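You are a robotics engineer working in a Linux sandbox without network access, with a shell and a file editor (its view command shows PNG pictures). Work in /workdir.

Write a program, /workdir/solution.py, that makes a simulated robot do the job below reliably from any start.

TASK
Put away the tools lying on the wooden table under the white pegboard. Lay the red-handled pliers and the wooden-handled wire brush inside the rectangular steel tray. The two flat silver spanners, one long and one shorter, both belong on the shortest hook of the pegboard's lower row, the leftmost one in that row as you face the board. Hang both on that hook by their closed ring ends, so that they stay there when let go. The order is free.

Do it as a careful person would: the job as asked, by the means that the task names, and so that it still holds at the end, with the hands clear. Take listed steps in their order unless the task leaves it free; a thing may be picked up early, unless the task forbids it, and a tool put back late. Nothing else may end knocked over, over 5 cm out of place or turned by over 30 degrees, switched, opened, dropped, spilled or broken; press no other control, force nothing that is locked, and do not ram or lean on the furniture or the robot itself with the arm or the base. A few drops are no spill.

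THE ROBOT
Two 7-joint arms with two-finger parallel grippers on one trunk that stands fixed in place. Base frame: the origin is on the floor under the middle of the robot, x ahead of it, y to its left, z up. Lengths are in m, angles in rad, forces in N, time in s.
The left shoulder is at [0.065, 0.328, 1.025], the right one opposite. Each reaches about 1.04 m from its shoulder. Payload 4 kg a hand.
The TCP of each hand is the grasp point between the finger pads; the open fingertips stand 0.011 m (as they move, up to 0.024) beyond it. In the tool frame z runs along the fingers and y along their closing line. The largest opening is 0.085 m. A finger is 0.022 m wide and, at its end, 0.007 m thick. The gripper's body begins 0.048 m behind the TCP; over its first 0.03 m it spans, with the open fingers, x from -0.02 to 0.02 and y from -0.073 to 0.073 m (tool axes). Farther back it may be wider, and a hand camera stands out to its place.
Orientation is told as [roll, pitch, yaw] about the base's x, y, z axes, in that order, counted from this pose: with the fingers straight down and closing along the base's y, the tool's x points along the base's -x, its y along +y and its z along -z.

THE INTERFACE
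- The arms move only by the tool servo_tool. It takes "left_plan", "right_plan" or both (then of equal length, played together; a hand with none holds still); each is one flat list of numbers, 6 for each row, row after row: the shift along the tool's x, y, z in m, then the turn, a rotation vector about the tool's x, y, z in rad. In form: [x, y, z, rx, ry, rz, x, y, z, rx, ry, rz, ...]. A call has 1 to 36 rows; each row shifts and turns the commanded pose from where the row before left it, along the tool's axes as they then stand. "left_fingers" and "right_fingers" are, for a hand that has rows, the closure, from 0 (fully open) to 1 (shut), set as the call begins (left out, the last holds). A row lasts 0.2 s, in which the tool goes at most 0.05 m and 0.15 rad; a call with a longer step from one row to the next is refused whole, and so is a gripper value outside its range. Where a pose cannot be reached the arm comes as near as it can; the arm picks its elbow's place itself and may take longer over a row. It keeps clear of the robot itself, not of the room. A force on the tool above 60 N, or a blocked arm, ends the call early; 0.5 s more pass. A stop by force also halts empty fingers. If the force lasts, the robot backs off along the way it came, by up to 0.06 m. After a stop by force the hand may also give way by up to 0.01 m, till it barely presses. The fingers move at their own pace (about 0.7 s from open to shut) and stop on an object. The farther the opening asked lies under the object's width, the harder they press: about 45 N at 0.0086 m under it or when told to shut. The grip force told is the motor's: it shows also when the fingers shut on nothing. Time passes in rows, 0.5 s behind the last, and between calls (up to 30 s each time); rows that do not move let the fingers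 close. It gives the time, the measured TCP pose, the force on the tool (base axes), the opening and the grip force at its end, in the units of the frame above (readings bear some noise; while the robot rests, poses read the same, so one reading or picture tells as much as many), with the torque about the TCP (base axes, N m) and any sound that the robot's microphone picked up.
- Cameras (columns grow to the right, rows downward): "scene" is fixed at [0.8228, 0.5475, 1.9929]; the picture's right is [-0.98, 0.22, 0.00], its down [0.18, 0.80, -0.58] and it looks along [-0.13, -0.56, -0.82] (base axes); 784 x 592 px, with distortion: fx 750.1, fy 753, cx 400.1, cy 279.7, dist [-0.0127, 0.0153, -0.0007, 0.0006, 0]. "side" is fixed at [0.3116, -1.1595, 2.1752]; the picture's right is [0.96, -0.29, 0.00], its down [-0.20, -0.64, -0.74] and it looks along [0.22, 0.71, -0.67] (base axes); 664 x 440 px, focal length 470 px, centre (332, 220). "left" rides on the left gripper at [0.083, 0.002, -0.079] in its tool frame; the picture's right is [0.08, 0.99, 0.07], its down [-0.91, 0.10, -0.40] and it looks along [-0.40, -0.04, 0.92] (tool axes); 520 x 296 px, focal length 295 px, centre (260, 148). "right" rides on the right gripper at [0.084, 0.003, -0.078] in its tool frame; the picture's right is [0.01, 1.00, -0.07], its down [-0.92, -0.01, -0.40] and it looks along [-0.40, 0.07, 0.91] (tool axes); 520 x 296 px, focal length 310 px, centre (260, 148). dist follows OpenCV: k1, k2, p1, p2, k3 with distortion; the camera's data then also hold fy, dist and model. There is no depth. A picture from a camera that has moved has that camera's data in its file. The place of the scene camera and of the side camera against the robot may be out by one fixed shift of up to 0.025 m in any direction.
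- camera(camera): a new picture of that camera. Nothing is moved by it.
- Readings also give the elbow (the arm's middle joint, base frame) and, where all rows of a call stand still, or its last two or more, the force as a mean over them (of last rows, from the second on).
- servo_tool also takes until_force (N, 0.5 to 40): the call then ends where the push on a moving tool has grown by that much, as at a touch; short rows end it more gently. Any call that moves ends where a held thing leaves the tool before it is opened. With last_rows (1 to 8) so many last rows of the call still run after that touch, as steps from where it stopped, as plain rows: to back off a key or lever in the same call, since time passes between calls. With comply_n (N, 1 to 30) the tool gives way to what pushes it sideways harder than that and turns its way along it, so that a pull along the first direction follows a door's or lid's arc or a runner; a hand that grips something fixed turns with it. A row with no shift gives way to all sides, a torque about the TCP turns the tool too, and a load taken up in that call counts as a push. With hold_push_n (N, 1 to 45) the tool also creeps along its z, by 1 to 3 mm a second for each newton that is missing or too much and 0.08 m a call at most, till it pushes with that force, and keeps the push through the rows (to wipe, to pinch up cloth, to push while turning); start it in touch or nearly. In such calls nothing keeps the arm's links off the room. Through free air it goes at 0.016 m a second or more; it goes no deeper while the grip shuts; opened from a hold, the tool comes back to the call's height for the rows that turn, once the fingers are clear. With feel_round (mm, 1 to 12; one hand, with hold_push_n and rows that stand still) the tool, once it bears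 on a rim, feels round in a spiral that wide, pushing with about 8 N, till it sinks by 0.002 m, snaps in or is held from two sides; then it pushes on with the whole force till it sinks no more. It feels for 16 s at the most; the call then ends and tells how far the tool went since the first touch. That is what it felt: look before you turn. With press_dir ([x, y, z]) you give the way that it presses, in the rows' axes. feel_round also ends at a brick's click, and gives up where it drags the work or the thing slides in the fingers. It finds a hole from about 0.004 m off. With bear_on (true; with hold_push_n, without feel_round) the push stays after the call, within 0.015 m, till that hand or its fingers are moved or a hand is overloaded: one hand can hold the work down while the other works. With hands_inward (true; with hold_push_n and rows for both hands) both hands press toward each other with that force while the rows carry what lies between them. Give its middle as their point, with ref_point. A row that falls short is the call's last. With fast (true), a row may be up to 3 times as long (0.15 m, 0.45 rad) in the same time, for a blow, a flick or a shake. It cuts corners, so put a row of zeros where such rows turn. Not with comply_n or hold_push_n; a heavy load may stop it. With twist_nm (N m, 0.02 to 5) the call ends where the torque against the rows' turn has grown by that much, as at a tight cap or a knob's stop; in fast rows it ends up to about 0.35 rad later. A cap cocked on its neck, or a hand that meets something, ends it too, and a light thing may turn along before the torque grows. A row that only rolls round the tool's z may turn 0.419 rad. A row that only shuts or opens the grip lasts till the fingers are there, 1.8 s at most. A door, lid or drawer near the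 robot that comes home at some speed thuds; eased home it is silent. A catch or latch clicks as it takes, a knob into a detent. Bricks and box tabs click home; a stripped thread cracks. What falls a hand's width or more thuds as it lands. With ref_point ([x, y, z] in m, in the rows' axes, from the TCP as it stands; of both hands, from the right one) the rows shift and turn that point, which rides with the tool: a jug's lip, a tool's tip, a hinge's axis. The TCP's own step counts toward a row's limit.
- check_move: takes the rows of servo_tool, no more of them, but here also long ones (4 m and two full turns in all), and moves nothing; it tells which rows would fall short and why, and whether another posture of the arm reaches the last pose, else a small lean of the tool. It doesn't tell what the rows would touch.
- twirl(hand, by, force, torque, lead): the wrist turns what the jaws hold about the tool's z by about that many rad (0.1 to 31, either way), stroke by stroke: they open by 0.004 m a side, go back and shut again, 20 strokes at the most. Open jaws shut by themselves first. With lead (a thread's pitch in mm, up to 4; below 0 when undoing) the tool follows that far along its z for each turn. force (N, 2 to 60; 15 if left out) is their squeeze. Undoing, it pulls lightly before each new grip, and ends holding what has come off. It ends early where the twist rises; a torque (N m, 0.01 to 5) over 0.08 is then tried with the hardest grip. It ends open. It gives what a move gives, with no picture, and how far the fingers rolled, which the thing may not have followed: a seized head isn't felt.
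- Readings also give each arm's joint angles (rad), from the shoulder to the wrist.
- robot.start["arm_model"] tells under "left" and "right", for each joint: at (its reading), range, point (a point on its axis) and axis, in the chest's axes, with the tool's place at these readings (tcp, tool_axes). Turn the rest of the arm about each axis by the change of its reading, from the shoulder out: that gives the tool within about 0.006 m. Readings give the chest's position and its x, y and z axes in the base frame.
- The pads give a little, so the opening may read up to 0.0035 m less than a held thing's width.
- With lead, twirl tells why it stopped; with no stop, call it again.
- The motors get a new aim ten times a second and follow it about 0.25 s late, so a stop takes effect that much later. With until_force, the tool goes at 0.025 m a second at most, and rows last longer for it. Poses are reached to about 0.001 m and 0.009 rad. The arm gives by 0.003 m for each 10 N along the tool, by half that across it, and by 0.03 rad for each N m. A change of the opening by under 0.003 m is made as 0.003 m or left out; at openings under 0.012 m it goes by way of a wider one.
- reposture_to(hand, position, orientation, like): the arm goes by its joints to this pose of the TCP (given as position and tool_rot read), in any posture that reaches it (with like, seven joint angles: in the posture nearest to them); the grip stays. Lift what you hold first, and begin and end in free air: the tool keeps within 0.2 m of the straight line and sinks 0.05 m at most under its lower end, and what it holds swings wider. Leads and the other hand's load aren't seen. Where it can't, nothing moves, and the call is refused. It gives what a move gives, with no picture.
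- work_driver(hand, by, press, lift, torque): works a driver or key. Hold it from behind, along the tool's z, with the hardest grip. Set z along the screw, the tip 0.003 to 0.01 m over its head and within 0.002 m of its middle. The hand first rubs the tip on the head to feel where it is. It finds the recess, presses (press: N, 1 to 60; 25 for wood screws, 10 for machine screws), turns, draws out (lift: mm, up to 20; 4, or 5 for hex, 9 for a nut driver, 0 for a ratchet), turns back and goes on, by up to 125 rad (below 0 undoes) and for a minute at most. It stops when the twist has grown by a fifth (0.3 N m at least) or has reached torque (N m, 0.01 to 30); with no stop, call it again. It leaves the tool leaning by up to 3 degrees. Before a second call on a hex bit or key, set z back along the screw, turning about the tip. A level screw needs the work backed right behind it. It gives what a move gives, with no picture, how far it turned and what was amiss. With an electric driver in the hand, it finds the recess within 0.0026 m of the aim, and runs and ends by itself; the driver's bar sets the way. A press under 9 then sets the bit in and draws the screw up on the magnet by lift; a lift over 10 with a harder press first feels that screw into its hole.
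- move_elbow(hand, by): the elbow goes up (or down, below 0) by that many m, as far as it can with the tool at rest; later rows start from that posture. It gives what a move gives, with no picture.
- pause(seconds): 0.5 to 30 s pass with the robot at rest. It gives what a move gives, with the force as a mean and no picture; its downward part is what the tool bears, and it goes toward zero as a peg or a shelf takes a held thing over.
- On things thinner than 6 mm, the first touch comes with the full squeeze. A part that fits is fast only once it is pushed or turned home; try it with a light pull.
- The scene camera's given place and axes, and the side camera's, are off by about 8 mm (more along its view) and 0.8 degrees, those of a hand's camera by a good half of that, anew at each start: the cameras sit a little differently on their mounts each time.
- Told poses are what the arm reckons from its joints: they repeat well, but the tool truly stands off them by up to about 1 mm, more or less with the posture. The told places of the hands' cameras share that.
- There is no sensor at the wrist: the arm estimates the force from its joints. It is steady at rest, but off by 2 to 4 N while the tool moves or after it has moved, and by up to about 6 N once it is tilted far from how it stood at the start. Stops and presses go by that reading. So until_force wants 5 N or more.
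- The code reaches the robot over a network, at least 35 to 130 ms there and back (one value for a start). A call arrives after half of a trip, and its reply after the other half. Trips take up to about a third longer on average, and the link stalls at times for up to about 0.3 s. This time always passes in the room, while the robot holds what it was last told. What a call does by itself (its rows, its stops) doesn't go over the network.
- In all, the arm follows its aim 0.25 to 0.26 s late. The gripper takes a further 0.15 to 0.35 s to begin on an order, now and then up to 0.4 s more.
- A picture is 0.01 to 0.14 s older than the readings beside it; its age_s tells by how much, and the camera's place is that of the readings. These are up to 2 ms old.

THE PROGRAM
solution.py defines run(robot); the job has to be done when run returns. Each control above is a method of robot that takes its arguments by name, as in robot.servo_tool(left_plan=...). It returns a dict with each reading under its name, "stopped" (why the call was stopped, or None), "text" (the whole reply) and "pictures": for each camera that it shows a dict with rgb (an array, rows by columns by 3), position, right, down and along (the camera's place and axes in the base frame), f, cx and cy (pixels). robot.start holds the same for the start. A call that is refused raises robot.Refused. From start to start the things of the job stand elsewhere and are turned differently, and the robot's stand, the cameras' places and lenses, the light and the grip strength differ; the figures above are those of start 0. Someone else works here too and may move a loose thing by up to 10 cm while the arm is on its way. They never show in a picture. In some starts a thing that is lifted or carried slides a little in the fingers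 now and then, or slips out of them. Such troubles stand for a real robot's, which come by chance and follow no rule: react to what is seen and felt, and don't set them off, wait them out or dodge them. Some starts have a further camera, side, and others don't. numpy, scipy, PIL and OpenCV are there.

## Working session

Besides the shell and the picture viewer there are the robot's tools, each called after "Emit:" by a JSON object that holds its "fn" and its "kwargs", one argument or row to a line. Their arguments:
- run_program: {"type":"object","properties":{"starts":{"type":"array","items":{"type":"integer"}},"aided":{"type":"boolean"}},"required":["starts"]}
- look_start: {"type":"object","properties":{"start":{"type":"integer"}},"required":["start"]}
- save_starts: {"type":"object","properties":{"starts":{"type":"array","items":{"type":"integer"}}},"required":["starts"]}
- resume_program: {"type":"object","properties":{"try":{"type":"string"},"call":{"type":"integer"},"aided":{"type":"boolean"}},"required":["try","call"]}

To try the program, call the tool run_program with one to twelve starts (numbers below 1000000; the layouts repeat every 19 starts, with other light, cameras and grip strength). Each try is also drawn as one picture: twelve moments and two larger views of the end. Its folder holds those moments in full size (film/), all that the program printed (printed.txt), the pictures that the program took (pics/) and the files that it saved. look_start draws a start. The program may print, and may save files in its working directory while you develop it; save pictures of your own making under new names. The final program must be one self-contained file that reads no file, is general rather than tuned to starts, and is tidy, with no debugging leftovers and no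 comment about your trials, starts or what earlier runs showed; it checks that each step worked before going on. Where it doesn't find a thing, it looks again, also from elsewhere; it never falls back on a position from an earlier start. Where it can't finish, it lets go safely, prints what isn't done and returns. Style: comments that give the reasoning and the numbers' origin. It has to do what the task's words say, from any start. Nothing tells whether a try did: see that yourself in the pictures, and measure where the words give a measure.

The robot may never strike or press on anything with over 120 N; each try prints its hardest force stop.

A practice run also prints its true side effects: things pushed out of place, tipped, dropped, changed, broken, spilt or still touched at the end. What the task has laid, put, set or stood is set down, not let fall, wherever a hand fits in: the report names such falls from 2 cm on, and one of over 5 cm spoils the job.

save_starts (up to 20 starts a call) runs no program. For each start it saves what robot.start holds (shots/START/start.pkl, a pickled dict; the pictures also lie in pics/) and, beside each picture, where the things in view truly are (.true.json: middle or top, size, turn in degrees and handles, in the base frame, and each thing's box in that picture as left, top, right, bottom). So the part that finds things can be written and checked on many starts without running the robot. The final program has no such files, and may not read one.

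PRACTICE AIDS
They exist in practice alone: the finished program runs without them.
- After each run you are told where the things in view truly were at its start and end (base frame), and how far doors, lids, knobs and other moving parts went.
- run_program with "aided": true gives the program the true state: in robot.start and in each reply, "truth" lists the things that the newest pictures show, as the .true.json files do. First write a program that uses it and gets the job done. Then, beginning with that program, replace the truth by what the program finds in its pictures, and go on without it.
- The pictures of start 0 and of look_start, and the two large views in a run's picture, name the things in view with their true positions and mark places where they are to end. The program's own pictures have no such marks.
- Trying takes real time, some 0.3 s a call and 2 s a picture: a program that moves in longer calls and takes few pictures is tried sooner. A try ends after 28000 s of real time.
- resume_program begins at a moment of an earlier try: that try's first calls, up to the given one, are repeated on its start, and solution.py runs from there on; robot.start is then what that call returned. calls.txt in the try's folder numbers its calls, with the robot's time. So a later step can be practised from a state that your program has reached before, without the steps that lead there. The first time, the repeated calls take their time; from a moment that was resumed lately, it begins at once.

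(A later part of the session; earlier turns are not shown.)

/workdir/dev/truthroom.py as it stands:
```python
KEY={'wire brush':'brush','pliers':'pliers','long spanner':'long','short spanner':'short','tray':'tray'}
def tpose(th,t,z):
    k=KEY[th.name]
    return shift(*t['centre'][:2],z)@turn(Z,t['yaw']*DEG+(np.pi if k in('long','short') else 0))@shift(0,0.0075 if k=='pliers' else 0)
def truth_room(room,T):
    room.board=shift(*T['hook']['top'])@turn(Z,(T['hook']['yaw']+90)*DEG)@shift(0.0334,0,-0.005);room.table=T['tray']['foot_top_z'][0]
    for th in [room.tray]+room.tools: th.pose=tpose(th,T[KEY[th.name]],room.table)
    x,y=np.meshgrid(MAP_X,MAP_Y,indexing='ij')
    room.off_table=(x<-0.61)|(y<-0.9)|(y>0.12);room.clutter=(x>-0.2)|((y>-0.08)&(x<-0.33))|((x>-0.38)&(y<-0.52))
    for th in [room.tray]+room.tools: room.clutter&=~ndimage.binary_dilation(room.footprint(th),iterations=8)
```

Emit:
{"fn": "run_program", "kwargs": {
  "starts": [40,41,42,43,47,48,51,53],
  "aided": true
}}

```text
start 40: the program ran to its end; ended at 538 s after 273 calls; force stops 0; side effects: none; picture: runs/020_start40/film.png
truly, at the start (base frame, m): pliers middle [0.495, 0.306, 0.759], turned -34.0 degrees; sample tray middle [0.896, 0.041, 0.774], turned -88.0 degrees; wire brush middle [0.808, 0.286, 0.772], turned -124.0 degrees; spanner middle [0.432, 0.499, 0.757], turned -119.0 degrees; bottom left pegboard hook top [0.646, 0.905, 1.414], turned -43.0 degrees; spanner middle [0.649, 0.393, 0.756], turned -53.0 degrees
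truly, at the end (base frame, m): pliers middle [0.863, 0.023, 0.763], turned -60.0 degrees; sample tray middle [0.894, 0.041, 0.774], turned -88.0 degrees; wire brush middle [0.934, 0.043, 0.776], turned 114.0 degrees; spanner middle [0.645, 0.918, 1.288], turned -119.0 degrees; bottom left pegboard hook top [0.646, 0.905, 1.414], turned -43.0 degrees; spanner middle [0.649, 0.891, 1.312], turned -121.0 degrees; paint brush middle [0.786, 0.794, 1.512], turned -134.0 degrees
survey 156.8
brush l 45 | w30.0 F34 | over x1 z-0 a1 | dz1 | tilt0
pliers l 33 | w48.8 F35 | dz-2 | tilt1
long r 45 | w23.8 F35 | dz-0
long l 50 | w22.8 F35 | [ -25.   10. -121.]
short l 0 | w18.2 F35 | over x2 z1 a1 | dz0
short l 50 | w17.5 F35 | [-42. -12. -97.]

start 41: the program ran to its end; ended at 555 s after 300 calls; force stops 0; side effects: none; picture: runs/020_start41/film.png
truly, at the start (base frame, m): pliers middle [0.473, 0.026, 0.762], turned -63.0 degrees; sample tray middle [0.68, -0.464, 0.777], turned -119.0 degrees; wire brush middle [0.763, -0.06, 0.775], turned 91.0 degrees; spanner middle [0.602, 0.02, 0.76], turned 94.0 degrees; bottom left pegboard hook top [1.006, 0.306, 1.417], turned -85.0 degrees; spanner middle [0.679, 0.033, 0.759], turned -79.0 degrees; intake form middle [0.563, 0.282, 0.755], its own corners [[0.448, 0.339, 0.755], [0.47, 0.193, 0.755], [0.678, 0.224, 0.755], [0.656, 0.371, 0.755]], 100% lying open
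truly, at the end (base frame, m): pliers middle [0.724, -0.444, 0.766], turned -134.0 degrees; sample tray middle [0.68, -0.464, 0.777], turned -119.0 degrees; wire brush middle [0.638, -0.441, 0.779], turned 76.0 degrees; spanner middle [1.011, 0.316, 1.291], turned -158.0 degrees; bottom left pegboard hook top [1.006, 0.306, 1.417], turned -85.0 degrees; spanner middle [0.998, 0.293, 1.315], turned -166.0 degrees
survey 154.7
brush r 45 | w30.1 F31 | dz2 | tilt0
pliers r 0 | w49.3 F30 | dz2 | tilt1
   MOVED long spanner 0.024
long l 50 | w22.4 F31 | pre x4 z-159 a-3 | LOST@332 e commanded pose is now the measured one | lost
missed hung left [-0.4  0.5  0.   1.8  0.7 -1.2 -0.5] [ 0.6  1.6  3.  -0.2 -3.6  1.5  0.4] stopped in row 2 (left hand): the arm was blocked (forearm on something outside); the commanded pose is now the measured one
long l 50 | w22.4 F30 | up x-1 z-2 a3 | pre x1 z-3 a7 | on1 x-1 z-6 a10 | bear1 dz-6 x-0 z-7 a10 | [ -29.   10. -121.]
short l 0 | w17.6 F30 | up x-0 z-151 a1 | LOST@430 e commanded pose is now the measured one | lost
short l 0 | w17.6 F30 | up x1 z-151 a1 | LOST@456  | lost
short l 0 | w17.6 F30 | over x-0 z0 a1 | dz0
short l 50 | w17.6 F31 | bear1 dz-2 x-2 z-2 a2 | [-43. -12. -97.]

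start 42: the program ran to its end; ended at 538 s after 286 calls; force stops 0; side effects: none; picture: runs/020_start42/film.png
truly, at the start (base frame, m): pliers middle [0.669, -0.172, 0.766], turned 45.0 degrees; sample tray middle [0.854, -0.349, 0.781], turned -118.0 degrees; wire brush middle [0.787, 0.081, 0.778], turned 140.0 degrees; spanner middle [0.602, 0.026, 0.764], turned 119.0 degrees; bottom left pegboard hook top [0.766, 0.553, 1.42], turned -50.0 degrees; spanner middle [0.719, 0.039, 0.763], turned 144.0 degrees; intake form middle [0.417, 0.279, 0.759], its own corners [[0.29, 0.26, 0.759], [0.392, 0.153, 0.758], [0.544, 0.298, 0.758], [0.442, 0.405, 0.758]], 100% lying open
truly, at the end (base frame, m): pliers middle [0.86, -0.302, 0.77], turned 31.0 degrees; sample tray middle [0.854, -0.349, 0.781], turned -118.0 degrees; wire brush middle [0.897, -0.372, 0.782], turned -133.0 degrees; spanner middle [0.769, 0.568, 1.294], turned -125.0 degrees; bottom left pegboard hook top [0.766, 0.553, 1.42], turned -50.0 degrees; spanner middle [0.767, 0.539, 1.318], turned -129.0 degrees; paint brush middle [0.89, 0.425, 1.518], turned -140.0 degrees
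survey 160.3
brush l 18 | w30.1 F30 | dz-0
brush r 45 | w0.0 F24 | up x-0 z-128 a-0 | LOST@253  | lost
brush l 18 | w30.1 F30 | dz0
brush r 45 | w30.1 F30 | dz2 | tilt0
pliers r -22 | w48.6 F30 | dz2 | tilt1
long l 46 | w22.7 F30 | [ -22.   10. -121.]
short l 50 | w17.8 F30 | [-42. -11. -97.]

start 43: the program ran to its end; ended at 503 s after 263 calls; force stops 0; side effects: none; picture: runs/020_start43/film.png
truly, at the start (base frame, m): pliers middle [0.68, 0.048, 0.765], turned -63.0 degrees; sample tray middle [0.931, -0.13, 0.78], turned -175.0 degrees; wire brush middle [0.795, 0.234, 0.778], turned -41.0 degrees; spanner middle [0.59, 0.291, 0.763], turned -137.0 degrees; bottom left pegboard hook top [0.752, 0.723, 1.42], turned -47.0 degrees; spanner middle [0.706, 0.168, 0.762], turned -62.0 degrees; intake form middle [0.42, 0.428, 0.758], its own corners [[0.295, 0.402, 0.758], [0.403, 0.301, 0.758], [0.546, 0.455, 0.758], [0.437, 0.556, 0.758]], 100% lying open
truly, at the end (base frame, m): pliers middle [0.921, -0.175, 0.769], turned 12.0 degrees; sample tray middle [0.931, -0.13, 0.78], turned -175.0 degrees; wire brush middle [0.928, -0.083, 0.782], turned 12.0 degrees; spanner middle [0.754, 0.738, 1.294], turned -120.0 degrees; bottom left pegboard hook top [0.752, 0.723, 1.42], turned -47.0 degrees; spanner middle [0.755, 0.71, 1.318], turned -130.0 degrees; paint brush middle [0.884, 0.603, 1.518], turned -137.0 degrees
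survey 158.5
brush l 45 | w20.4 F28 | dz1 | tilt0
pliers l 0 | w49.2 F29 | dz0
pliers r 33 | w48.8 F29 | dz2 | tilt1
long l 50 | w22.8 F28 | [ -23.   10. -121.]
short l 0 | w18.0 F29 | dz-0
short l 50 | w17.6 F29 | [-40. -12. -97.]

start 47: the program ran to its end; ended at 399 s after 217 calls; force stops 0; side effects: none; picture: runs/020_start47/film.png
truly, at the start (base frame, m): pliers middle [0.543, -0.107, 0.775], turned -98.0 degrees; sample tray middle [0.685, -0.336, 0.79], turned -104.0 degrees; wire brush middle [0.751, -0.039, 0.788], turned 84.0 degrees; spanner middle [0.517, 0.159, 0.773], turned -88.0 degrees; bottom left pegboard hook top [0.994, 0.436, 1.43], turned -83.0 degrees; spanner middle [0.658, 0.038, 0.772], turned 103.0 degrees; intake form middle [0.552, 0.395, 0.768], its own corners [[0.435, 0.447, 0.768], [0.463, 0.302, 0.768], [0.669, 0.342, 0.768], [0.641, 0.487, 0.768]], 100% lying open
truly, at the end (base frame, m): pliers middle [0.593, -0.386, 0.8], turned -58.0 degrees; sample tray middle [0.667, -0.328, 0.79], turned -103.0 degrees; wire brush middle [0.713, -0.337, 0.792], turned -88.0 degrees; spanner middle [1.005, 0.447, 1.304], turned -158.0 degrees; bottom left pegboard hook top [0.994, 0.436, 1.43], turned -83.0 degrees; spanner middle [0.987, 0.423, 1.328], turned -160.0 degrees; paint brush middle [1.03, 0.261, 1.528], turned -173.0 degrees
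survey 146.9
brush r 33 | w30.0 F31 | dz2 | tilt0
   MOVED pliers 0.046
pliers r 18 | w36.5 F31 | up x30 z-44 a39 | over x29 z-43 a39 | dz5 | tilt45
long l 50 | w22.5 F31 | [ -21.   10. -121.]
   MOVED short spanner 0.01
short l 50 | w18.0 F31 | [-42. -12. -97.]

start 48: the program ran to its end; ended at 460 s after 240 calls; force stops 0; side effects: none; picture: runs/020_start48/film.png
truly, at the start (base frame, m): pliers middle [0.62, -0.108, 0.77], turned 112.0 degrees; sample tray middle [0.928, -0.269, 0.785], turned 129.0 degrees; wire brush middle [0.76, 0.112, 0.782], turned 119.0 degrees; spanner middle [0.594, 0.057, 0.768], turned 127.0 degrees; bottom left pegboard hook top [0.78, 0.579, 1.424], turned -52.0 degrees; spanner middle [0.659, 0.09, 0.767], turned 112.0 degrees; intake form middle [0.424, 0.314, 0.763], its own corners [[0.296, 0.299, 0.763], [0.395, 0.189, 0.763], [0.551, 0.33, 0.763], [0.452, 0.44, 0.763]], 100% lying open
truly, at the end (base frame, m): pliers middle [0.939, -0.234, 0.774], turned -21.0 degrees; sample tray middle [0.928, -0.269, 0.785], turned 129.0 degrees; wire brush middle [0.892, -0.3, 0.786], turned -36.0 degrees; spanner middle [0.784, 0.594, 1.298], turned -126.0 degrees; bottom left pegboard hook top [0.78, 0.579, 1.424], turned -52.0 degrees; spanner middle [0.781, 0.564, 1.323], turned -126.0 degrees; paint brush middle [0.901, 0.448, 1.522], turned -142.0 degrees
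survey 160.0
brush l 0 | w29.6 F25 | dz0
brush r 45 | w29.9 F25 | dz2 | tilt0
pliers r 45 | w49.0 F25 | dz2 | tilt1
long l 50 | w22.8 F25 | [ -22.    9. -121.]
short l 42 | w17.7 F25 | pre x2 z0 a1 | [-42. -12. -96.]

start 51: the program ran to its end; ended at 415 s after 217 calls; force stops 0; side effects: none; picture: runs/020_start51/film.png
truly, at the start (base frame, m): pliers middle [0.479, -0.085, 0.767], turned -100.0 degrees; sample tray middle [0.607, -0.451, 0.782], turned -97.0 degrees; wire brush middle [0.712, -0.094, 0.779], turned 83.0 degrees; spanner middle [0.538, -0.035, 0.765], turned 92.0 degrees; bottom left pegboard hook top [1.009, 0.288, 1.421], turned -89.0 degrees; spanner middle [0.65, -0.144, 0.764], turned 96.0 degrees; intake form middle [0.566, 0.294, 0.76], its own corners [[0.455, 0.359, 0.76], [0.467, 0.212, 0.76], [0.676, 0.229, 0.76], [0.664, 0.376, 0.76]], 100% lying open
truly, at the end (base frame, m): pliers middle [0.582, -0.426, 0.771], turned 69.0 degrees; sample tray middle [0.607, -0.451, 0.782], turned -97.0 degrees; wire brush middle [0.655, -0.457, 0.783], turned -112.0 degrees; spanner middle [1.017, 0.297, 1.295], turned -162.0 degrees; bottom left pegboard hook top [1.009, 0.288, 1.421], turned -89.0 degrees; spanner middle [1.0, 0.276, 1.32], turned -169.0 degrees; paint brush middle [1.026, 0.11, 1.519], turned -179.0 degrees
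survey 154.7
brush r 18 | w30.0 F43 | dz2 | tilt0
pliers r 18 | w48.8 F42 | dz2 | tilt1
long l 50 | w22.5 F43 | [ -26.    9. -121.]
short l 50 | w17.5 F43 | on1 x-0 z-0 a1 | [-43. -12. -96.]

start 53: the program ran to its end; ended at 475 s after 244 calls; force stops 0; side effects: none; picture: runs/020_start53/film.png
truly, at the start (base frame, m): pliers middle [0.547, 0.058, 0.775], turned -52.0 degrees; sample tray middle [0.953, -0.138, 0.79], turned -180.0 degrees; wire brush middle [0.777, 0.238, 0.787], turned 136.0 degrees; spanner middle [0.605, 0.197, 0.773], turned 146.0 degrees; bottom left pegboard hook top [0.753, 0.646, 1.429], turned -48.0 degrees; spanner middle [0.725, 0.19, 0.772], turned 131.0 degrees; intake form middle [0.415, 0.359, 0.768], its own corners [[0.288, 0.335, 0.768], [0.395, 0.232, 0.768], [0.541, 0.382, 0.768], [0.435, 0.486, 0.768]], 100% lying open
truly, at the end (base frame, m): pliers middle [0.962, -0.095, 0.779], turned -165.0 degrees; sample tray middle [0.953, -0.138, 0.79], turned -180.0 degrees; wire brush middle [0.941, -0.175, 0.791], turned 157.0 degrees; spanner middle [0.754, 0.659, 1.303], turned -121.0 degrees; bottom left pegboard hook top [0.753, 0.646, 1.429], turned -48.0 degrees; spanner middle [0.752, 0.629, 1.328], turned -129.0 degrees; paint brush middle [0.883, 0.523, 1.527], turned -138.0 degrees
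survey 162.4
brush l 45 | w0.0 F27 | up x0 z-117 a-0 | LOST@208  | lost
brush l 45 | w29.9 F37 | dz1 | tilt0
pliers r 45 | w48.8 F38 | dz-3 | tilt1
long l 46 | w22.9 F38 | [ -24.    9. -121.]
short l 50 | w17.6 F37 | [-46. -12. -96.]
```

```bash
cd /workdir/dev; ls -la . parts; cat mk.sh mke.sh; cat parts/10_geom.py parts/20_kin.py parts/25_view.py
```

```text
.:
total 25748
drwxr-xr-x 3 agent agent    4096 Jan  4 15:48 .
drwxr-xr-x 7 agent agent    4096 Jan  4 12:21 ..
-rw-r--r-- 1 agent agent 2809991 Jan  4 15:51 a.png
-rw-r--r-- 1 agent agent    3328 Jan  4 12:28 ba0.py
-rw-r--r-- 1 agent agent    2923 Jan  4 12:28 ba5.pkl
-rw-r--r-- 1 agent agent    3690 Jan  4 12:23 base0.py
-rw-r--r-- 1 agent agent    1649 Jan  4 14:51 dv.py
-rw-r--r-- 1 agent agent    1254 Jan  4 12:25 e1.py
-rw-r--r-- 1 agent agent    1646 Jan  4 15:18 e10.py
-rw-r--r-- 1 agent agent    1552 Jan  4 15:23 e11.py
-rw-r--r-- 1 agent agent    2164 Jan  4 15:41 e12.py
-rw-r--r-- 1 agent agent    1753 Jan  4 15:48 e13.py
-rw-r--r-- 1 agent agent     863 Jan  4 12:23 e2.py
-rw-r--r-- 1 agent agent    2291 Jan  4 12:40 e3.py
-rw-r--r-- 1 agent agent    1916 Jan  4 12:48 e4.py
-rw-r--r-- 1 agent agent    2329 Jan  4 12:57 e5.py
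-rw-r--r-- 1 agent agent    2531 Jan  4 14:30 e6.py
-rw-r--r-- 1 agent agent    2517 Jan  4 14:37 e7.py
-rw-r--r-- 1 agent agent    1760 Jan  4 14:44 e8.py
-rw-r--r-- 1 agent agent    7058 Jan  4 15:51 e9.py
-rw-r--r-- 1 agent agent    3411 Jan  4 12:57 exparm.py
-rw-r--r-- 1 agent agent     549 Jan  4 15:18 expbase.py
-rw-r--r-- 1 agent agent     766 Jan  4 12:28 hk0.py
-rw-r--r-- 1 agent agent    1200 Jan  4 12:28 hk1.py
-rw-r--r-- 1 agent agent   39233 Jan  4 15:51 lib.py
-rw-r--r-- 1 agent agent 4402612 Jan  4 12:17 m_scene_0.png
-rw-r--r-- 1 agent agent 4176464 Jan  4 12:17 m_scene_12.png
-rw-r--r-- 1 agent agent  743958 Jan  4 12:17 m_scene_18.png
-rw-r--r-- 1 agent agent 4643672 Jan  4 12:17 m_scene_6.png
-rw-r--r-- 1 agent agent 2933413 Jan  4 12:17 m_side_0.png
-rw-r--r-- 1 agent agent 2941899 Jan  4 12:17 m_side_12.png
-rw-r--r-- 1 agent agent  505282 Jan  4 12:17 m_side_18.png
-rw-r--r-- 1 agent agent 3002941 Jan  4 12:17 m_side_6.png
-rw-r--r-- 1 agent agent      24 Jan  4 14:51 mk.sh
-rw-r--r-- 1 agent agent     103 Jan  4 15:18 mke.sh
drwxr-xr-x 2 agent agent    4096 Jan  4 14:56 parts
-rw-r--r-- 1 agent agent     523 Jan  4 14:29 show.py
-rw-r--r-- 1 agent agent     641 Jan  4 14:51 t1.py
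-rw-r--r-- 1 agent agent     771 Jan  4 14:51 t2.py
-rw-r--r-- 1 agent agent     569 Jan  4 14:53 t3.py
-rw-r--r-- 1 agent agent     752 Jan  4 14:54 t4.py
-rw-r--r-- 1 agent agent     862 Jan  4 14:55 t5.py
-rw-r--r-- 1 agent agent     790 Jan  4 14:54 truthroom.py
-rw-r--r-- 1 agent agent     857 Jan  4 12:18 util.py

parts:
total 64
drwxr-xr-x 2 agent agent 4096 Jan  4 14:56 .
drwxr-xr-x 3 agent agent 4096 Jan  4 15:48 ..
-rw-r--r-- 1 agent agent 2668 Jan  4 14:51 10_geom.py
-rw-r--r-- 1 agent agent 4795 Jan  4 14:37 20_kin.py
-rw-r--r-- 1 agent agent 4017 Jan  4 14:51 25_view.py
-rw-r--r-- 1 agent agent 6581 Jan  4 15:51 30_arm.py
-rw-r--r-- 1 agent agent 4099 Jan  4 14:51 40_board.py
-rw-r--r-- 1 agent agent 4516 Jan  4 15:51 50_things.py
-rw-r--r-- 1 agent agent 2761 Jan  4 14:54 60_room.py
-rw-r--r-- 1 agent agent 9796 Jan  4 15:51 70_plan.py
cat parts/*.py > lib.py
cat parts/*.py > lib.py
cat $(ls parts/*.py | grep -v 90_) expbase.py truthroom.py $1 > ../solution.py
import time
import warnings
from functools import cached_property

import cv2
import numpy as np
from scipy import ndimage
from scipy.optimize import least_squares, minimize
from scipy.spatial import cKDTree
from scipy.spatial.transform import Rotation

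# --------------------------------------------------------------------------------------
# Geometry. A pose is a 4 x 4 matrix in the base frame; lengths are in m, angles in rad.
# --------------------------------------------------------------------------------------

X, Y, Z = np.eye(3)
DEG = np.pi / 180
FINGERS_DOWN = np.diag([-1.0, 1.0, -1.0])  # the pose from which tool_rot is counted


def unit(v):
    return v / np.linalg.norm(v, axis=-1, keepdims=True)


def shift(x=0.0, y=0.0, z=0.0):
    """A translation, or a stack of them if given arrays."""
    xyz = np.stack(np.broadcast_arrays(x, y, z), -1)
    pose = np.tile(np.eye(4), xyz.shape[:-1] + (1, 1))
    pose[..., :3, 3] = xyz
    return pose


def turn(axis, angle):
    """A rotation about X, Y or Z, or a stack of them if given an array of angles."""
    i, j = (np.argmax(axis) + 1) % 3, (np.argmax(axis) + 2) % 3
    pose = np.tile(np.eye(4), np.shape(angle) + (1, 1))
    pose[..., i, i] = pose[..., j, j] = np.cos(angle)
    pose[..., j, i] = np.sin(angle)
    pose[..., i, j] = -np.sin(angle)
    return pose


def pose_of(position, axes):
    pose = shift(*position)
    pose[:3, :3] = axes
    return pose


def nudge(v):
    """The pose of six numbers: a shift and a rotation vector."""
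    return pose_of(v[:3], Rotation.from_rotvec(v[3:]).as_matrix())


def step_between(a, b):
    """The six numbers that lead from pose a to pose b, in a's axes."""
    d = np.linalg.inv(a) @ b
    return np.r_[d[:3, 3], Rotation.from_matrix(d[:3, :3]).as_rotvec()]


def place(pose, points):
    """Points (n x 3) given in a pose's axes, or in those of a stack of poses."""
    return np.asarray(points) @ np.swapaxes(pose[..., :3, :3], -1, -2) + pose[..., None, :3, 3]


def within(pose, points):
    """The inverse of place, for one pose and any array of points."""
    return (points - pose[:3, 3]) @ pose[:3, :3]


def heading(pose):
    return np.arctan2(pose[1, 0], pose[0, 0])


def lattice(*axes):
    """Every combination of the given values, one to a row."""
    return np.stack(np.meshgrid(*axes, indexing="ij"), -1).reshape(-1, len(axes))


def gaze(target, distance, azimuth, elevation, roll=0.0):
    """The pose of a camera that looks at a point in a given direction, or a stack of them."""
    return (shift(*target) @ turn(Z, azimuth) @ turn(Y, np.pi / 2 - elevation)
            @ turn(Z, roll - np.pi / 2) @ shift(z=-distance))


# --------------------------------------------------------------------------------------
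# Kinematics. The hook and the tray lie at the limit of reach, so postures are chosen here
# rather than left to the arm.
# --------------------------------------------------------------------------------------

SWIVELS = np.arange(-80, 81, 20) * DEG  # of the elbow about the shoulder-wrist line; 0 is up


class Kinematics:
    """The arm as ball shoulder, hinge elbow and ball wrist. That neglects the links' side
    offsets of 6 mm, which is good enough to choose postures: the robot solves the exact
    pose itself."""

    def __init__(self, model, chest):
        # Turn all joints to zero: the arm then stands upright, with axes z y z y z y z.
        points = np.vstack([model["point"], model["tcp"]]) + chest
        axes = np.vstack([model["axis"], model["tool_axes"]])
        for i, angle in enumerate(model["at"]):
            back = Rotation.from_rotvec(-angle * unit(axes[i]))
            points[i:] = points[i] + back.apply(points[i:] - points[i])
            axes[i:] = back.apply(axes[i:])
        self.signs = np.sign([axes[i] @ (Y if i % 2 else Z) for i in range(7)])
        self.shoulder = np.r_[points[0, :2], points[1, 2]]
        self.upper, self.fore, self.hand = np.diff(points[[1, 3, 5, 7], 2])
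        self.flange = pose_of([0, 0, self.hand], np.round(axes[7:].T))
        self.low, self.high = np.array(model["range"]).T

    def forward(self, joints):
        """Tool pose, elbow and wrist for a posture or a stack of postures."""
        a = np.moveaxis(joints * self.signs, -1, 0)
        elbow = shift(*self.shoulder) @ turn(Z, a[0]) @ turn(Y, a[1]) @ shift(z=self.upper)
        wrist = elbow @ turn(Z, a[2]) @ turn(Y, a[3]) @ shift(z=self.fore)
        tool = wrist @ turn(Z, a[4]) @ turn(Y, a[5]) @ turn(Z, a[6]) @ self.flange
        return tool, elbow[..., :3, 3], wrist[..., :3, 3]

    def to_wrist(self, poses):
        return poses[..., :3, 3] - self.hand * poses[..., :3, 2] - self.shoulder

    def spare_reach(self, poses):
        return self.upper + self.fore - np.linalg.norm(self.to_wrist(poses), axis=-1)

    def inverse(self, poses):
        """Postures (... x choices x 7) for each swivel and both bends of the wrist."""
        wrist = self.to_wrist(poses)[..., None, :]
        span = np.linalg.norm(wrist, axis=-1, keepdims=True)
        out = wrist / span
        up = unit(Z - out * out[..., 2:])
        along = np.clip((self.upper**2 - self.fore**2 + span**2) / (2 * span), 0, self.upper)
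        aside = np.cos(SWIVELS)[:, None] * up + np.sin(SWIVELS)[:, None] * np.cross(out, up)
        elbow = along * out + np.sqrt(self.upper**2 - along**2) * aside

        def angles(v):
            flat = np.hypot(v[..., 0], v[..., 1])
            return np.arctan2(v[..., 1], v[..., 0]), np.arctan2(flat, v[..., 2])

        a1, a2 = angles(elbow)
        behind = (elbow * wrist)[..., :2].sum(-1) < 0  # lean back rather than turn round
        a1, a2 = a1 + np.pi * behind, np.where(behind, -a2, a2)
        undo = turn(Y, -a2) @ turn(Z, -a1)
        a3, a4 = angles((undo[..., :3, :3] @ (wrist - elbow)[..., None])[..., 0])
        rest = turn(Y, -a4) @ turn(Z, -a3) @ undo @ poses[..., None, :, :]
        rest = rest @ np.linalg.inv(self.flange)
        a5, a6 = angles(rest[..., :3, 2])
        a7, _ = angles((turn(Y, -a6) @ turn(Z, -a5) @ rest)[..., :3, 0])
        one = np.stack([a1, a2, a3, a4, a5, a6, a7], -1)
        other = np.stack([a1, a2, a3, a4, a5 + np.pi, -a6, a7 + np.pi], -1)
        return (np.concatenate([one, other], -2) * self.signs + np.pi) % (2 * np.pi) - np.pi

    def follow(self, paths):
        """Postures (... x poses x choices x 7) along paths (... x poses x 4 x 4), and how
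        awkward each choice is: infinite where it can't follow."""
        joints = self.inverse(paths)
        room = np.minimum(joints - self.low, self.high - joints)
        cost = (np.clip(1 - room / 0.5, 0, None) ** 2).sum(-1) * 3
        # Rolling joints far from zero make for long ways from one posture to the next.
        cost += joints**2 @ [0.1, 0, 0.3, 0, 0.1, 0, 0.03] + 0.5 * np.tile(SWIVELS, 2) ** 2
        cost[(room.min(-1) < 0.1) | (self.spare_reach(paths) < 0.006)[..., None]] = np.inf
        jump = np.abs(np.diff(joints, axis=-3)).max(axis=(-3, -1), initial=0)
        return joints, np.where(jump < 2.5, cost.max(-2) + 0.5 * jump**2, np.inf)

    def effort(self, paths):
        """The cost of the best choice for each of a stack of paths."""
        effort = np.full(len(paths), np.inf)
        near = np.flatnonzero(self.spare_reach(paths).min(-1) > 0)
        for batch in np.array_split(near, len(near) // 2000 + 1):
            effort[batch] = self.follow(paths[batch])[1].min(-1)
        return effort


# --------------------------------------------------------------------------------------
# Pictures. Only the hand cameras are used: the fixed ones are off by centimetres.
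# --------------------------------------------------------------------------------------


def blur(image, sigma):
    return cv2.GaussianBlur(np.float32(image), (0, 0), sigma)


def told_pose(picture):
    """The camera's pose: x to the picture's right, y down and z along the view."""
    axes = np.column_stack([picture["right"], picture["down"], picture["along"]])
    return pose_of(picture["position"], Rotation.from_matrix(axes).as_matrix())


def meet(eyes, rays, plane):
    """Where rays meet the plane x = 0 of a pose: that point's y and z, and the rays' lengths."""
    eyes, rays = within(plane, eyes), rays @ plane[:3, :3]
    lengths = -eyes[..., 0] / rays[..., 0]
    return (eyes + rays * lengths[..., None])[..., 1:], lengths


class View:
    def __init__(self, picture, mount_error, tool, opening):
        self.pose, self.tool, self.opening = told_pose(picture) @ mount_error, tool, opening
        self.rgb = np.float32(picture["rgb"])
        self.focal, self.centre = picture["f"], np.array([picture["cx"], picture["cy"]])

    def project(self, points):
        local = within(self.pose, points)
        return self.focal * local[..., :2] / np.maximum(local[..., 2:], 0.005) + self.centre

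    def sample(self, image, points):
        """The image's values where the points are seen; zero outside the picture."""
        where = np.moveaxis(self.project(points)[..., ::-1], -1, 0)
        if image.ndim == 2:
            return ndimage.map_coordinates(image, where, order=1)
        return np.stack([ndimage.map_coordinates(layer, where, order=1)
                         for layer in np.moveaxis(image, -1, 0)], -1)

    @cached_property
    def clear(self):
        """1 where the gripper does not hide the scene."""
        mask = np.ones(self.rgb.shape[:2], np.float32)
        inner = self.opening / 2 - 0.002
        finger = np.vstack([lattice([-0.013, 0.013], [inner, inner + 0.014], [FINGERTIP]),
                            lattice([-0.016, 0.016], [inner, inner + 0.034], [-0.03])])
        link = np.vstack([finger[4:], lattice([-0.022, 0.022], [0, 0.078], [-0.06])])
        for part in (finger, link, finger * [1, -1, 1], link * [1, -1, 1]):
            corners = np.int32(self.project(place(self.tool, part)))
            cv2.fillConvexPoly(mask, cv2.convexHull(corners), 0)
        return mask

    @cached_property
    def holes(self):
        """Rays, in the camera's axes, to small dark spots on an even, light ground."""
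        grey = blur(self.rgb.mean(2), 0.8) + 1
        disc = cv2.getStructuringElement(cv2.MORPH_ELLIPSE, (25, 25))
        dark = 1 - grey / cv2.morphologyEx(grey, cv2.MORPH_CLOSE, disc)
        labels, _ = ndimage.label(dark > 0.15)
        spots = []
        for label, (rows, columns) in enumerate(ndimage.find_objects(labels), 1):
            top, left = rows.start - 2, columns.start - 2
            box = np.s_[top:rows.stop + 2, left:columns.stop + 2]
            tall, wide = rows.stop - rows.start, columns.stop - columns.start
            spot, patch = labels[box] == label, grey[box]
            if spot.shape != (tall + 4, wide + 4) or max(tall, wide) > 2.5 * min(tall, wide):
                continue
            rim = np.r_[patch[0], patch[-1], patch[:, 0], patch[:, -1]]
            if (max(4, 0.55 * tall * wide) <= spot.sum() < 500 and dark[box][spot].max() > 0.22
                    and rim.min() > 0.75 * rim.max() and rim.mean() > 0.5 * np.percentile(grey[::8, ::8], 90)):
                row, column = ndimage.center_of_mass((dark[box] - 0.15) * spot)
                spots.append([left + column, top + row])
        flat = (np.reshape(spots, (-1, 2)) - self.centre) / self.focal
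        return np.column_stack([flat, np.ones(len(flat))])

    def holes_on(self, plane):
        return meet(self.pose[:3, 3], self.holes @ self.pose[:3, :3].T, plane)[0]
```

```bash
cd /workdir/dev; cat parts/30_arm.py parts/40_board.py
```

```text
# --------------------------------------------------------------------------------------
# Moving an arm.
# --------------------------------------------------------------------------------------

WIDEST = 0.085  # the gripper's largest opening
FINGERTIP = 0.024  # how far the nearly shut fingers stand beyond the TCP
PAD = 0.011  # half a finger's width
# The outermost points of fingers, camera and wrist, in the tool's axes.
HAND = np.array([[0, 0.05, FINGERTIP], [0, -0.05, FINGERTIP], [0.11, 0.045, -0.075],
                 [0.11, -0.045, -0.075], [-0.065, 0, -0.075], [0, 0, -0.35]])
# The start pose of the tool, but with the elbow on top, from where all postures are near.
UNFOLDED = np.array([0, -0.1, 0, 1.5, 0, 1.6, 1.57])
PARKED = np.array([-1, -0.55, 0, 1, 0, 1.65, 0])  # folded up and turned from the other arm
ABOVE_CLUTTER = 0.15  # the tallest things on the table stand 0.12 high
OFF_BOARD = 0.19  # the longest hooks stand out by 0.15


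class Trouble(Exception):
    """A step did not work; the text says which."""


class Arm:
    def __init__(self, robot, side, room):
        self.robot, self.side, self.room = robot, side, room
        self.reply = robot.start
        self.kin = Kinematics(robot.start["arm_model"][side], robot.start["chest position"])
        self.aim = self.pose  # rows count from the commanded pose, not from the measured one
        picture = robot.start["pictures"][side]
        self.mount = np.linalg.inv(self.pose) @ told_pose(picture)
        self.half_view = picture["cy"] / picture["f"]
        self.mount_error = np.eye(4)  # from the told camera to the true one, once calibrated
        self.load = np.empty((0, 3))  # the outermost points of what it holds

    def read(self, name):
        return np.array(self.reply[f"{self.side}_{name}"])

    @property
    def pose(self):
        axes = Rotation.from_euler("xyz", self.read("tool_rot")).as_matrix() @ FINGERS_DOWN
        return pose_of(self.read("position"), axes)

    def is_at(self, pose):
        off = step_between(pose, self.pose)
        return np.linalg.norm(off[:3]) < 0.006 and np.linalg.norm(off[3:]) < 0.04

    def move(self, *poses, speed=0.15, opening=None, rest=0, **options):
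        """Go straight from pose to pose and tell whether the last one was reached."""
        stride = np.array([0.2 * speed, min(0.14, 0.02 + 0.7 * speed)])  # a row lasts 0.2 s
        rows = []
        for pose in poses:
            way = step_between(self.aim, pose)
            count = int(np.ceil((np.linalg.norm(way.reshape(2, 3), axis=1) / stride).max() - 1e-4))
            rows += [step_between(nudge(way * k / count), nudge(way * (k + 1) / count))
                     for k in range(count)]
            self.aim = pose
        rows += [np.zeros(6)] * rest
        if opening is not None:
            options[f"{self.side}_fingers"] = float(1 - opening / WIDEST)
        for first in range(0, len(rows), 36):
            options[f"{self.side}_plan"] = np.ravel(rows[first:first + 36]).tolist()
            self.reply = self.robot.servo_tool(**options)
            if self.reply["stopped"]:
                self.aim = self.pose
                return False
        if not self.is_at(self.aim):
            self.aim = self.pose
            return False
        return True

    def reposture(self, pose, joints):
        with warnings.catch_warnings():  # at gimbal lock any of the equal answers will do
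            warnings.simplefilter("ignore")
            angles = Rotation.from_matrix(pose[:3, :3] @ FINGERS_DOWN).as_euler("xyz")
        try:
            self.reply = self.robot.reposture_to(hand=self.side, position=pose[:3, 3].tolist(),
                                                 orientation=angles.tolist(), like=joints.tolist())
        except self.robot.Refused:
            return False
        self.aim = pose if self.is_at(pose) else self.pose
        return self.is_at(pose)

    def in_free_air(self, poses, load=None):
        """The poses, raised over the things on the table and drawn back from the board."""
        if self.room.board is None:
            return poses
        points = place(poses, np.vstack([HAND, self.load if load is None else load]))
        up = np.clip(self.room.table + ABOVE_CLUTTER - points[..., 2].min(-1), 0, None)
        back = np.clip(within(self.room.board, points)[..., 0].max(-1) + OFF_BOARD, 0, None)
        return shift(*np.multiply.outer(self.room.board[:2, 0], -back), up) @ poses

    def swing(self, joints, goal=None):
        """Go to a posture along the way that evenly turning joints would take. The elbow
        drifts while rows run, so it is put back between the legs of the way."""
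        start = self.read("joint angles")
        count = int(np.abs(joints - start).max() / 0.1) + 1
        postures = np.linspace(start, joints, count + 1)[1:]
        way = self.in_free_air(self.kin.forward(postures)[0])
        if goal is not None:
            way[-1] = goal
        for leg in np.array_split(np.arange(count), count // 12 + 1):
            self.move(*way[leg], speed=0.24)
            if self.reply["stopped"]:
                return False
            if np.abs(self.read("joint angles") - postures[leg[-1]]).max() > 0.35:
                self.reposture(way[leg[-1]], postures[leg[-1]])
        return self.is_at(way[-1])

    def travel(self, *path):
        """Go through free air to the start of a path, in a posture that can follow it."""
        self.move(self.in_free_air(self.aim))
        entry = self.in_free_air(path[0])
        joints, cost = self.kin.follow(np.array([entry, *path]))
        cost = cost + 0.03 * ((joints[0] - self.read("joint angles")) ** 2).sum(-1)
        if not np.isfinite(cost.min()):
            return False
        self.want = joints[0, cost.argmin()]
        return self.swing(self.want, entry) and self.move(path[0])

    def look(self):
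        time.sleep(0.2)  # a picture is up to 0.14 s old, and must be of the arm at rest
        picture = self.robot.camera(camera=self.side)["pictures"][self.side]
        return View(picture, self.mount_error, self.pose, self.read("width"))

    def look_from(self, cameras, costs):
        """A picture from the best of these camera poses that is in reach, or None."""
        poses = cameras @ np.linalg.inv(self.mount @ self.mount_error)
        costs = costs + self.kin.effort(np.stack([self.in_free_air(poses), poses], 1))
        for choice in np.argsort(costs)[:2]:
            if np.isfinite(costs[choice]) and self.travel(poses[choice]):
                return self.look()
        return None


# --------------------------------------------------------------------------------------
# The pegboard. Its holes give its plane, and serve to calibrate the hand cameras.
# --------------------------------------------------------------------------------------

HOLE_PITCH = 0.024  # it only gives the first guess of the distance


def regular(spots, pitch=None):
    """How well each spot has three neighbours at one common distance, and that distance."""
    if len(spots) < 12:
        return np.zeros(len(spots)), 1.0
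    gaps = cKDTree(spots).query(spots, 4)[0][:, 1:]
    pitch = pitch or np.median(gaps)
    return np.exp(-((gaps / pitch - 1) / 0.04) ** 2).mean(1), pitch


def guess_board(view):
    """The upright plane on which a view's spots form a square grid, and how many do.
    The pose's x points into the board, from the middle of the holes seen."""
    eye, ahead = view.pose[:3, 3], np.arctan2(view.pose[1, 2], view.pose[0, 2])
    planes = shift(*eye) @ turn(Z, ahead + np.arange(-60, 60, 0.5) * DEG) @ shift(1.0)
    plane = max(planes, key=lambda plane: regular(view.holes_on(plane))[0].sum())
    weights, pitch = regular(view.holes_on(plane))
    plane = plane @ shift(HOLE_PITCH / pitch - 1)
    return weights.sum(), plane @ shift(0, *weights @ view.holes_on(plane) / (weights.sum() + 1e-9))


def pair_holes(ours, theirs, leeway):
    """Pairs of indices of the same holes in two views, by a vote for the views' offset.
    The holes come in patches, so an offset by a whole pitch gets fewer votes."""
    offsets = ours[:, None] - theirs
    pairs = np.argwhere(np.abs(offsets).max(-1) < leeway)
    if len(pairs) < 15:
        return pairs[:0]
    offsets = offsets[pairs[:, 0], pairs[:, 1]]
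    votes = cKDTree(offsets).query_ball_point(offsets, 0.006, return_length=True)
    return pairs[np.linalg.norm(offsets - offsets[votes.argmax()], axis=1) < 0.006]


def adjust(views, board):
    """Bundle adjustment: the error of the camera's mount and the board's plane with which
    all views agree on the holes. The views' poses are corrected in place."""
    told = np.array([view.pose for view in views])
    rays = np.vstack([view.holes for view in views])
    owner = np.repeat(np.arange(len(views)), [len(view.holes) for view in views])
    # Expected errors: of the mount, of the guessed plane, and of the arm in each posture.
    spread = np.r_[[0.004] * 3, [0.01] * 3, 0.05, 0.05, ([0.0004] * 3 + [0.001] * 3) * len(views)]

    def unfold(x):
        x = x * spread
        poses = told @ nudge(x[:6]) @ [nudge(error) for error in x[8:].reshape(-1, 6)]
        plane = board @ shift(x[6]) @ turn(Z, x[7])
        turned = np.einsum("kij,kj->ki", poses[owner, :3, :3], rays)
        return poses, plane, *meet(poses[owner, :3, 3], turned, plane)

    def pairs_at(x, leeway):
        spots = unfold(x)[2]
        index = [np.flatnonzero(owner == k) for k in range(len(views))]
        return np.vstack([np.column_stack([a[pairs[:, 0]], b[pairs[:, 1]]])
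                          for k, a in enumerate(index) for b in index[:k]
                          for pairs in [pair_holes(spots[a], spots[b], leeway)]]).T

    def misfit(x, a, b):
        _, _, spots, depths = unfold(x)
        pixels = (spots[a] - spots[b]) * views[0].focal / np.hypot(depths[a], depths[b])[:, None]
        return np.r_[np.arctan(pixels.ravel() / 1.5) * 3, x]  # false pairs count only so much

    x = np.zeros(len(spread))
    for leeway in (0.035, 0.012, 0.003):
        a, b = pairs_at(x, leeway)
        fit = least_squares(misfit, x, args=(a, b), max_nfev=12)
        x = fit.x
    if len(a) < 80 or np.median(np.abs(fit.fun[:2 * len(a)])) > 0.6:  # that is 0.3 px
        raise Trouble("the views of the pegboard don't agree")
    poses, plane, spots, _ = unfold(x)
    for view, pose in zip(views, poses):
        view.pose = pose
    adjust.info = (len(a), np.median(np.abs(fit.fun[:2 * len(a)])) / 2, (x * spread)[:8] * 1e3, np.sqrt(np.diag(np.linalg.inv(fit.jac.T @ fit.jac)))[:8] * spread[:8] * 1e3)  # DEV
    return nudge(x[:6] * spread[:6]), plane, spots[np.unique(a)]
```

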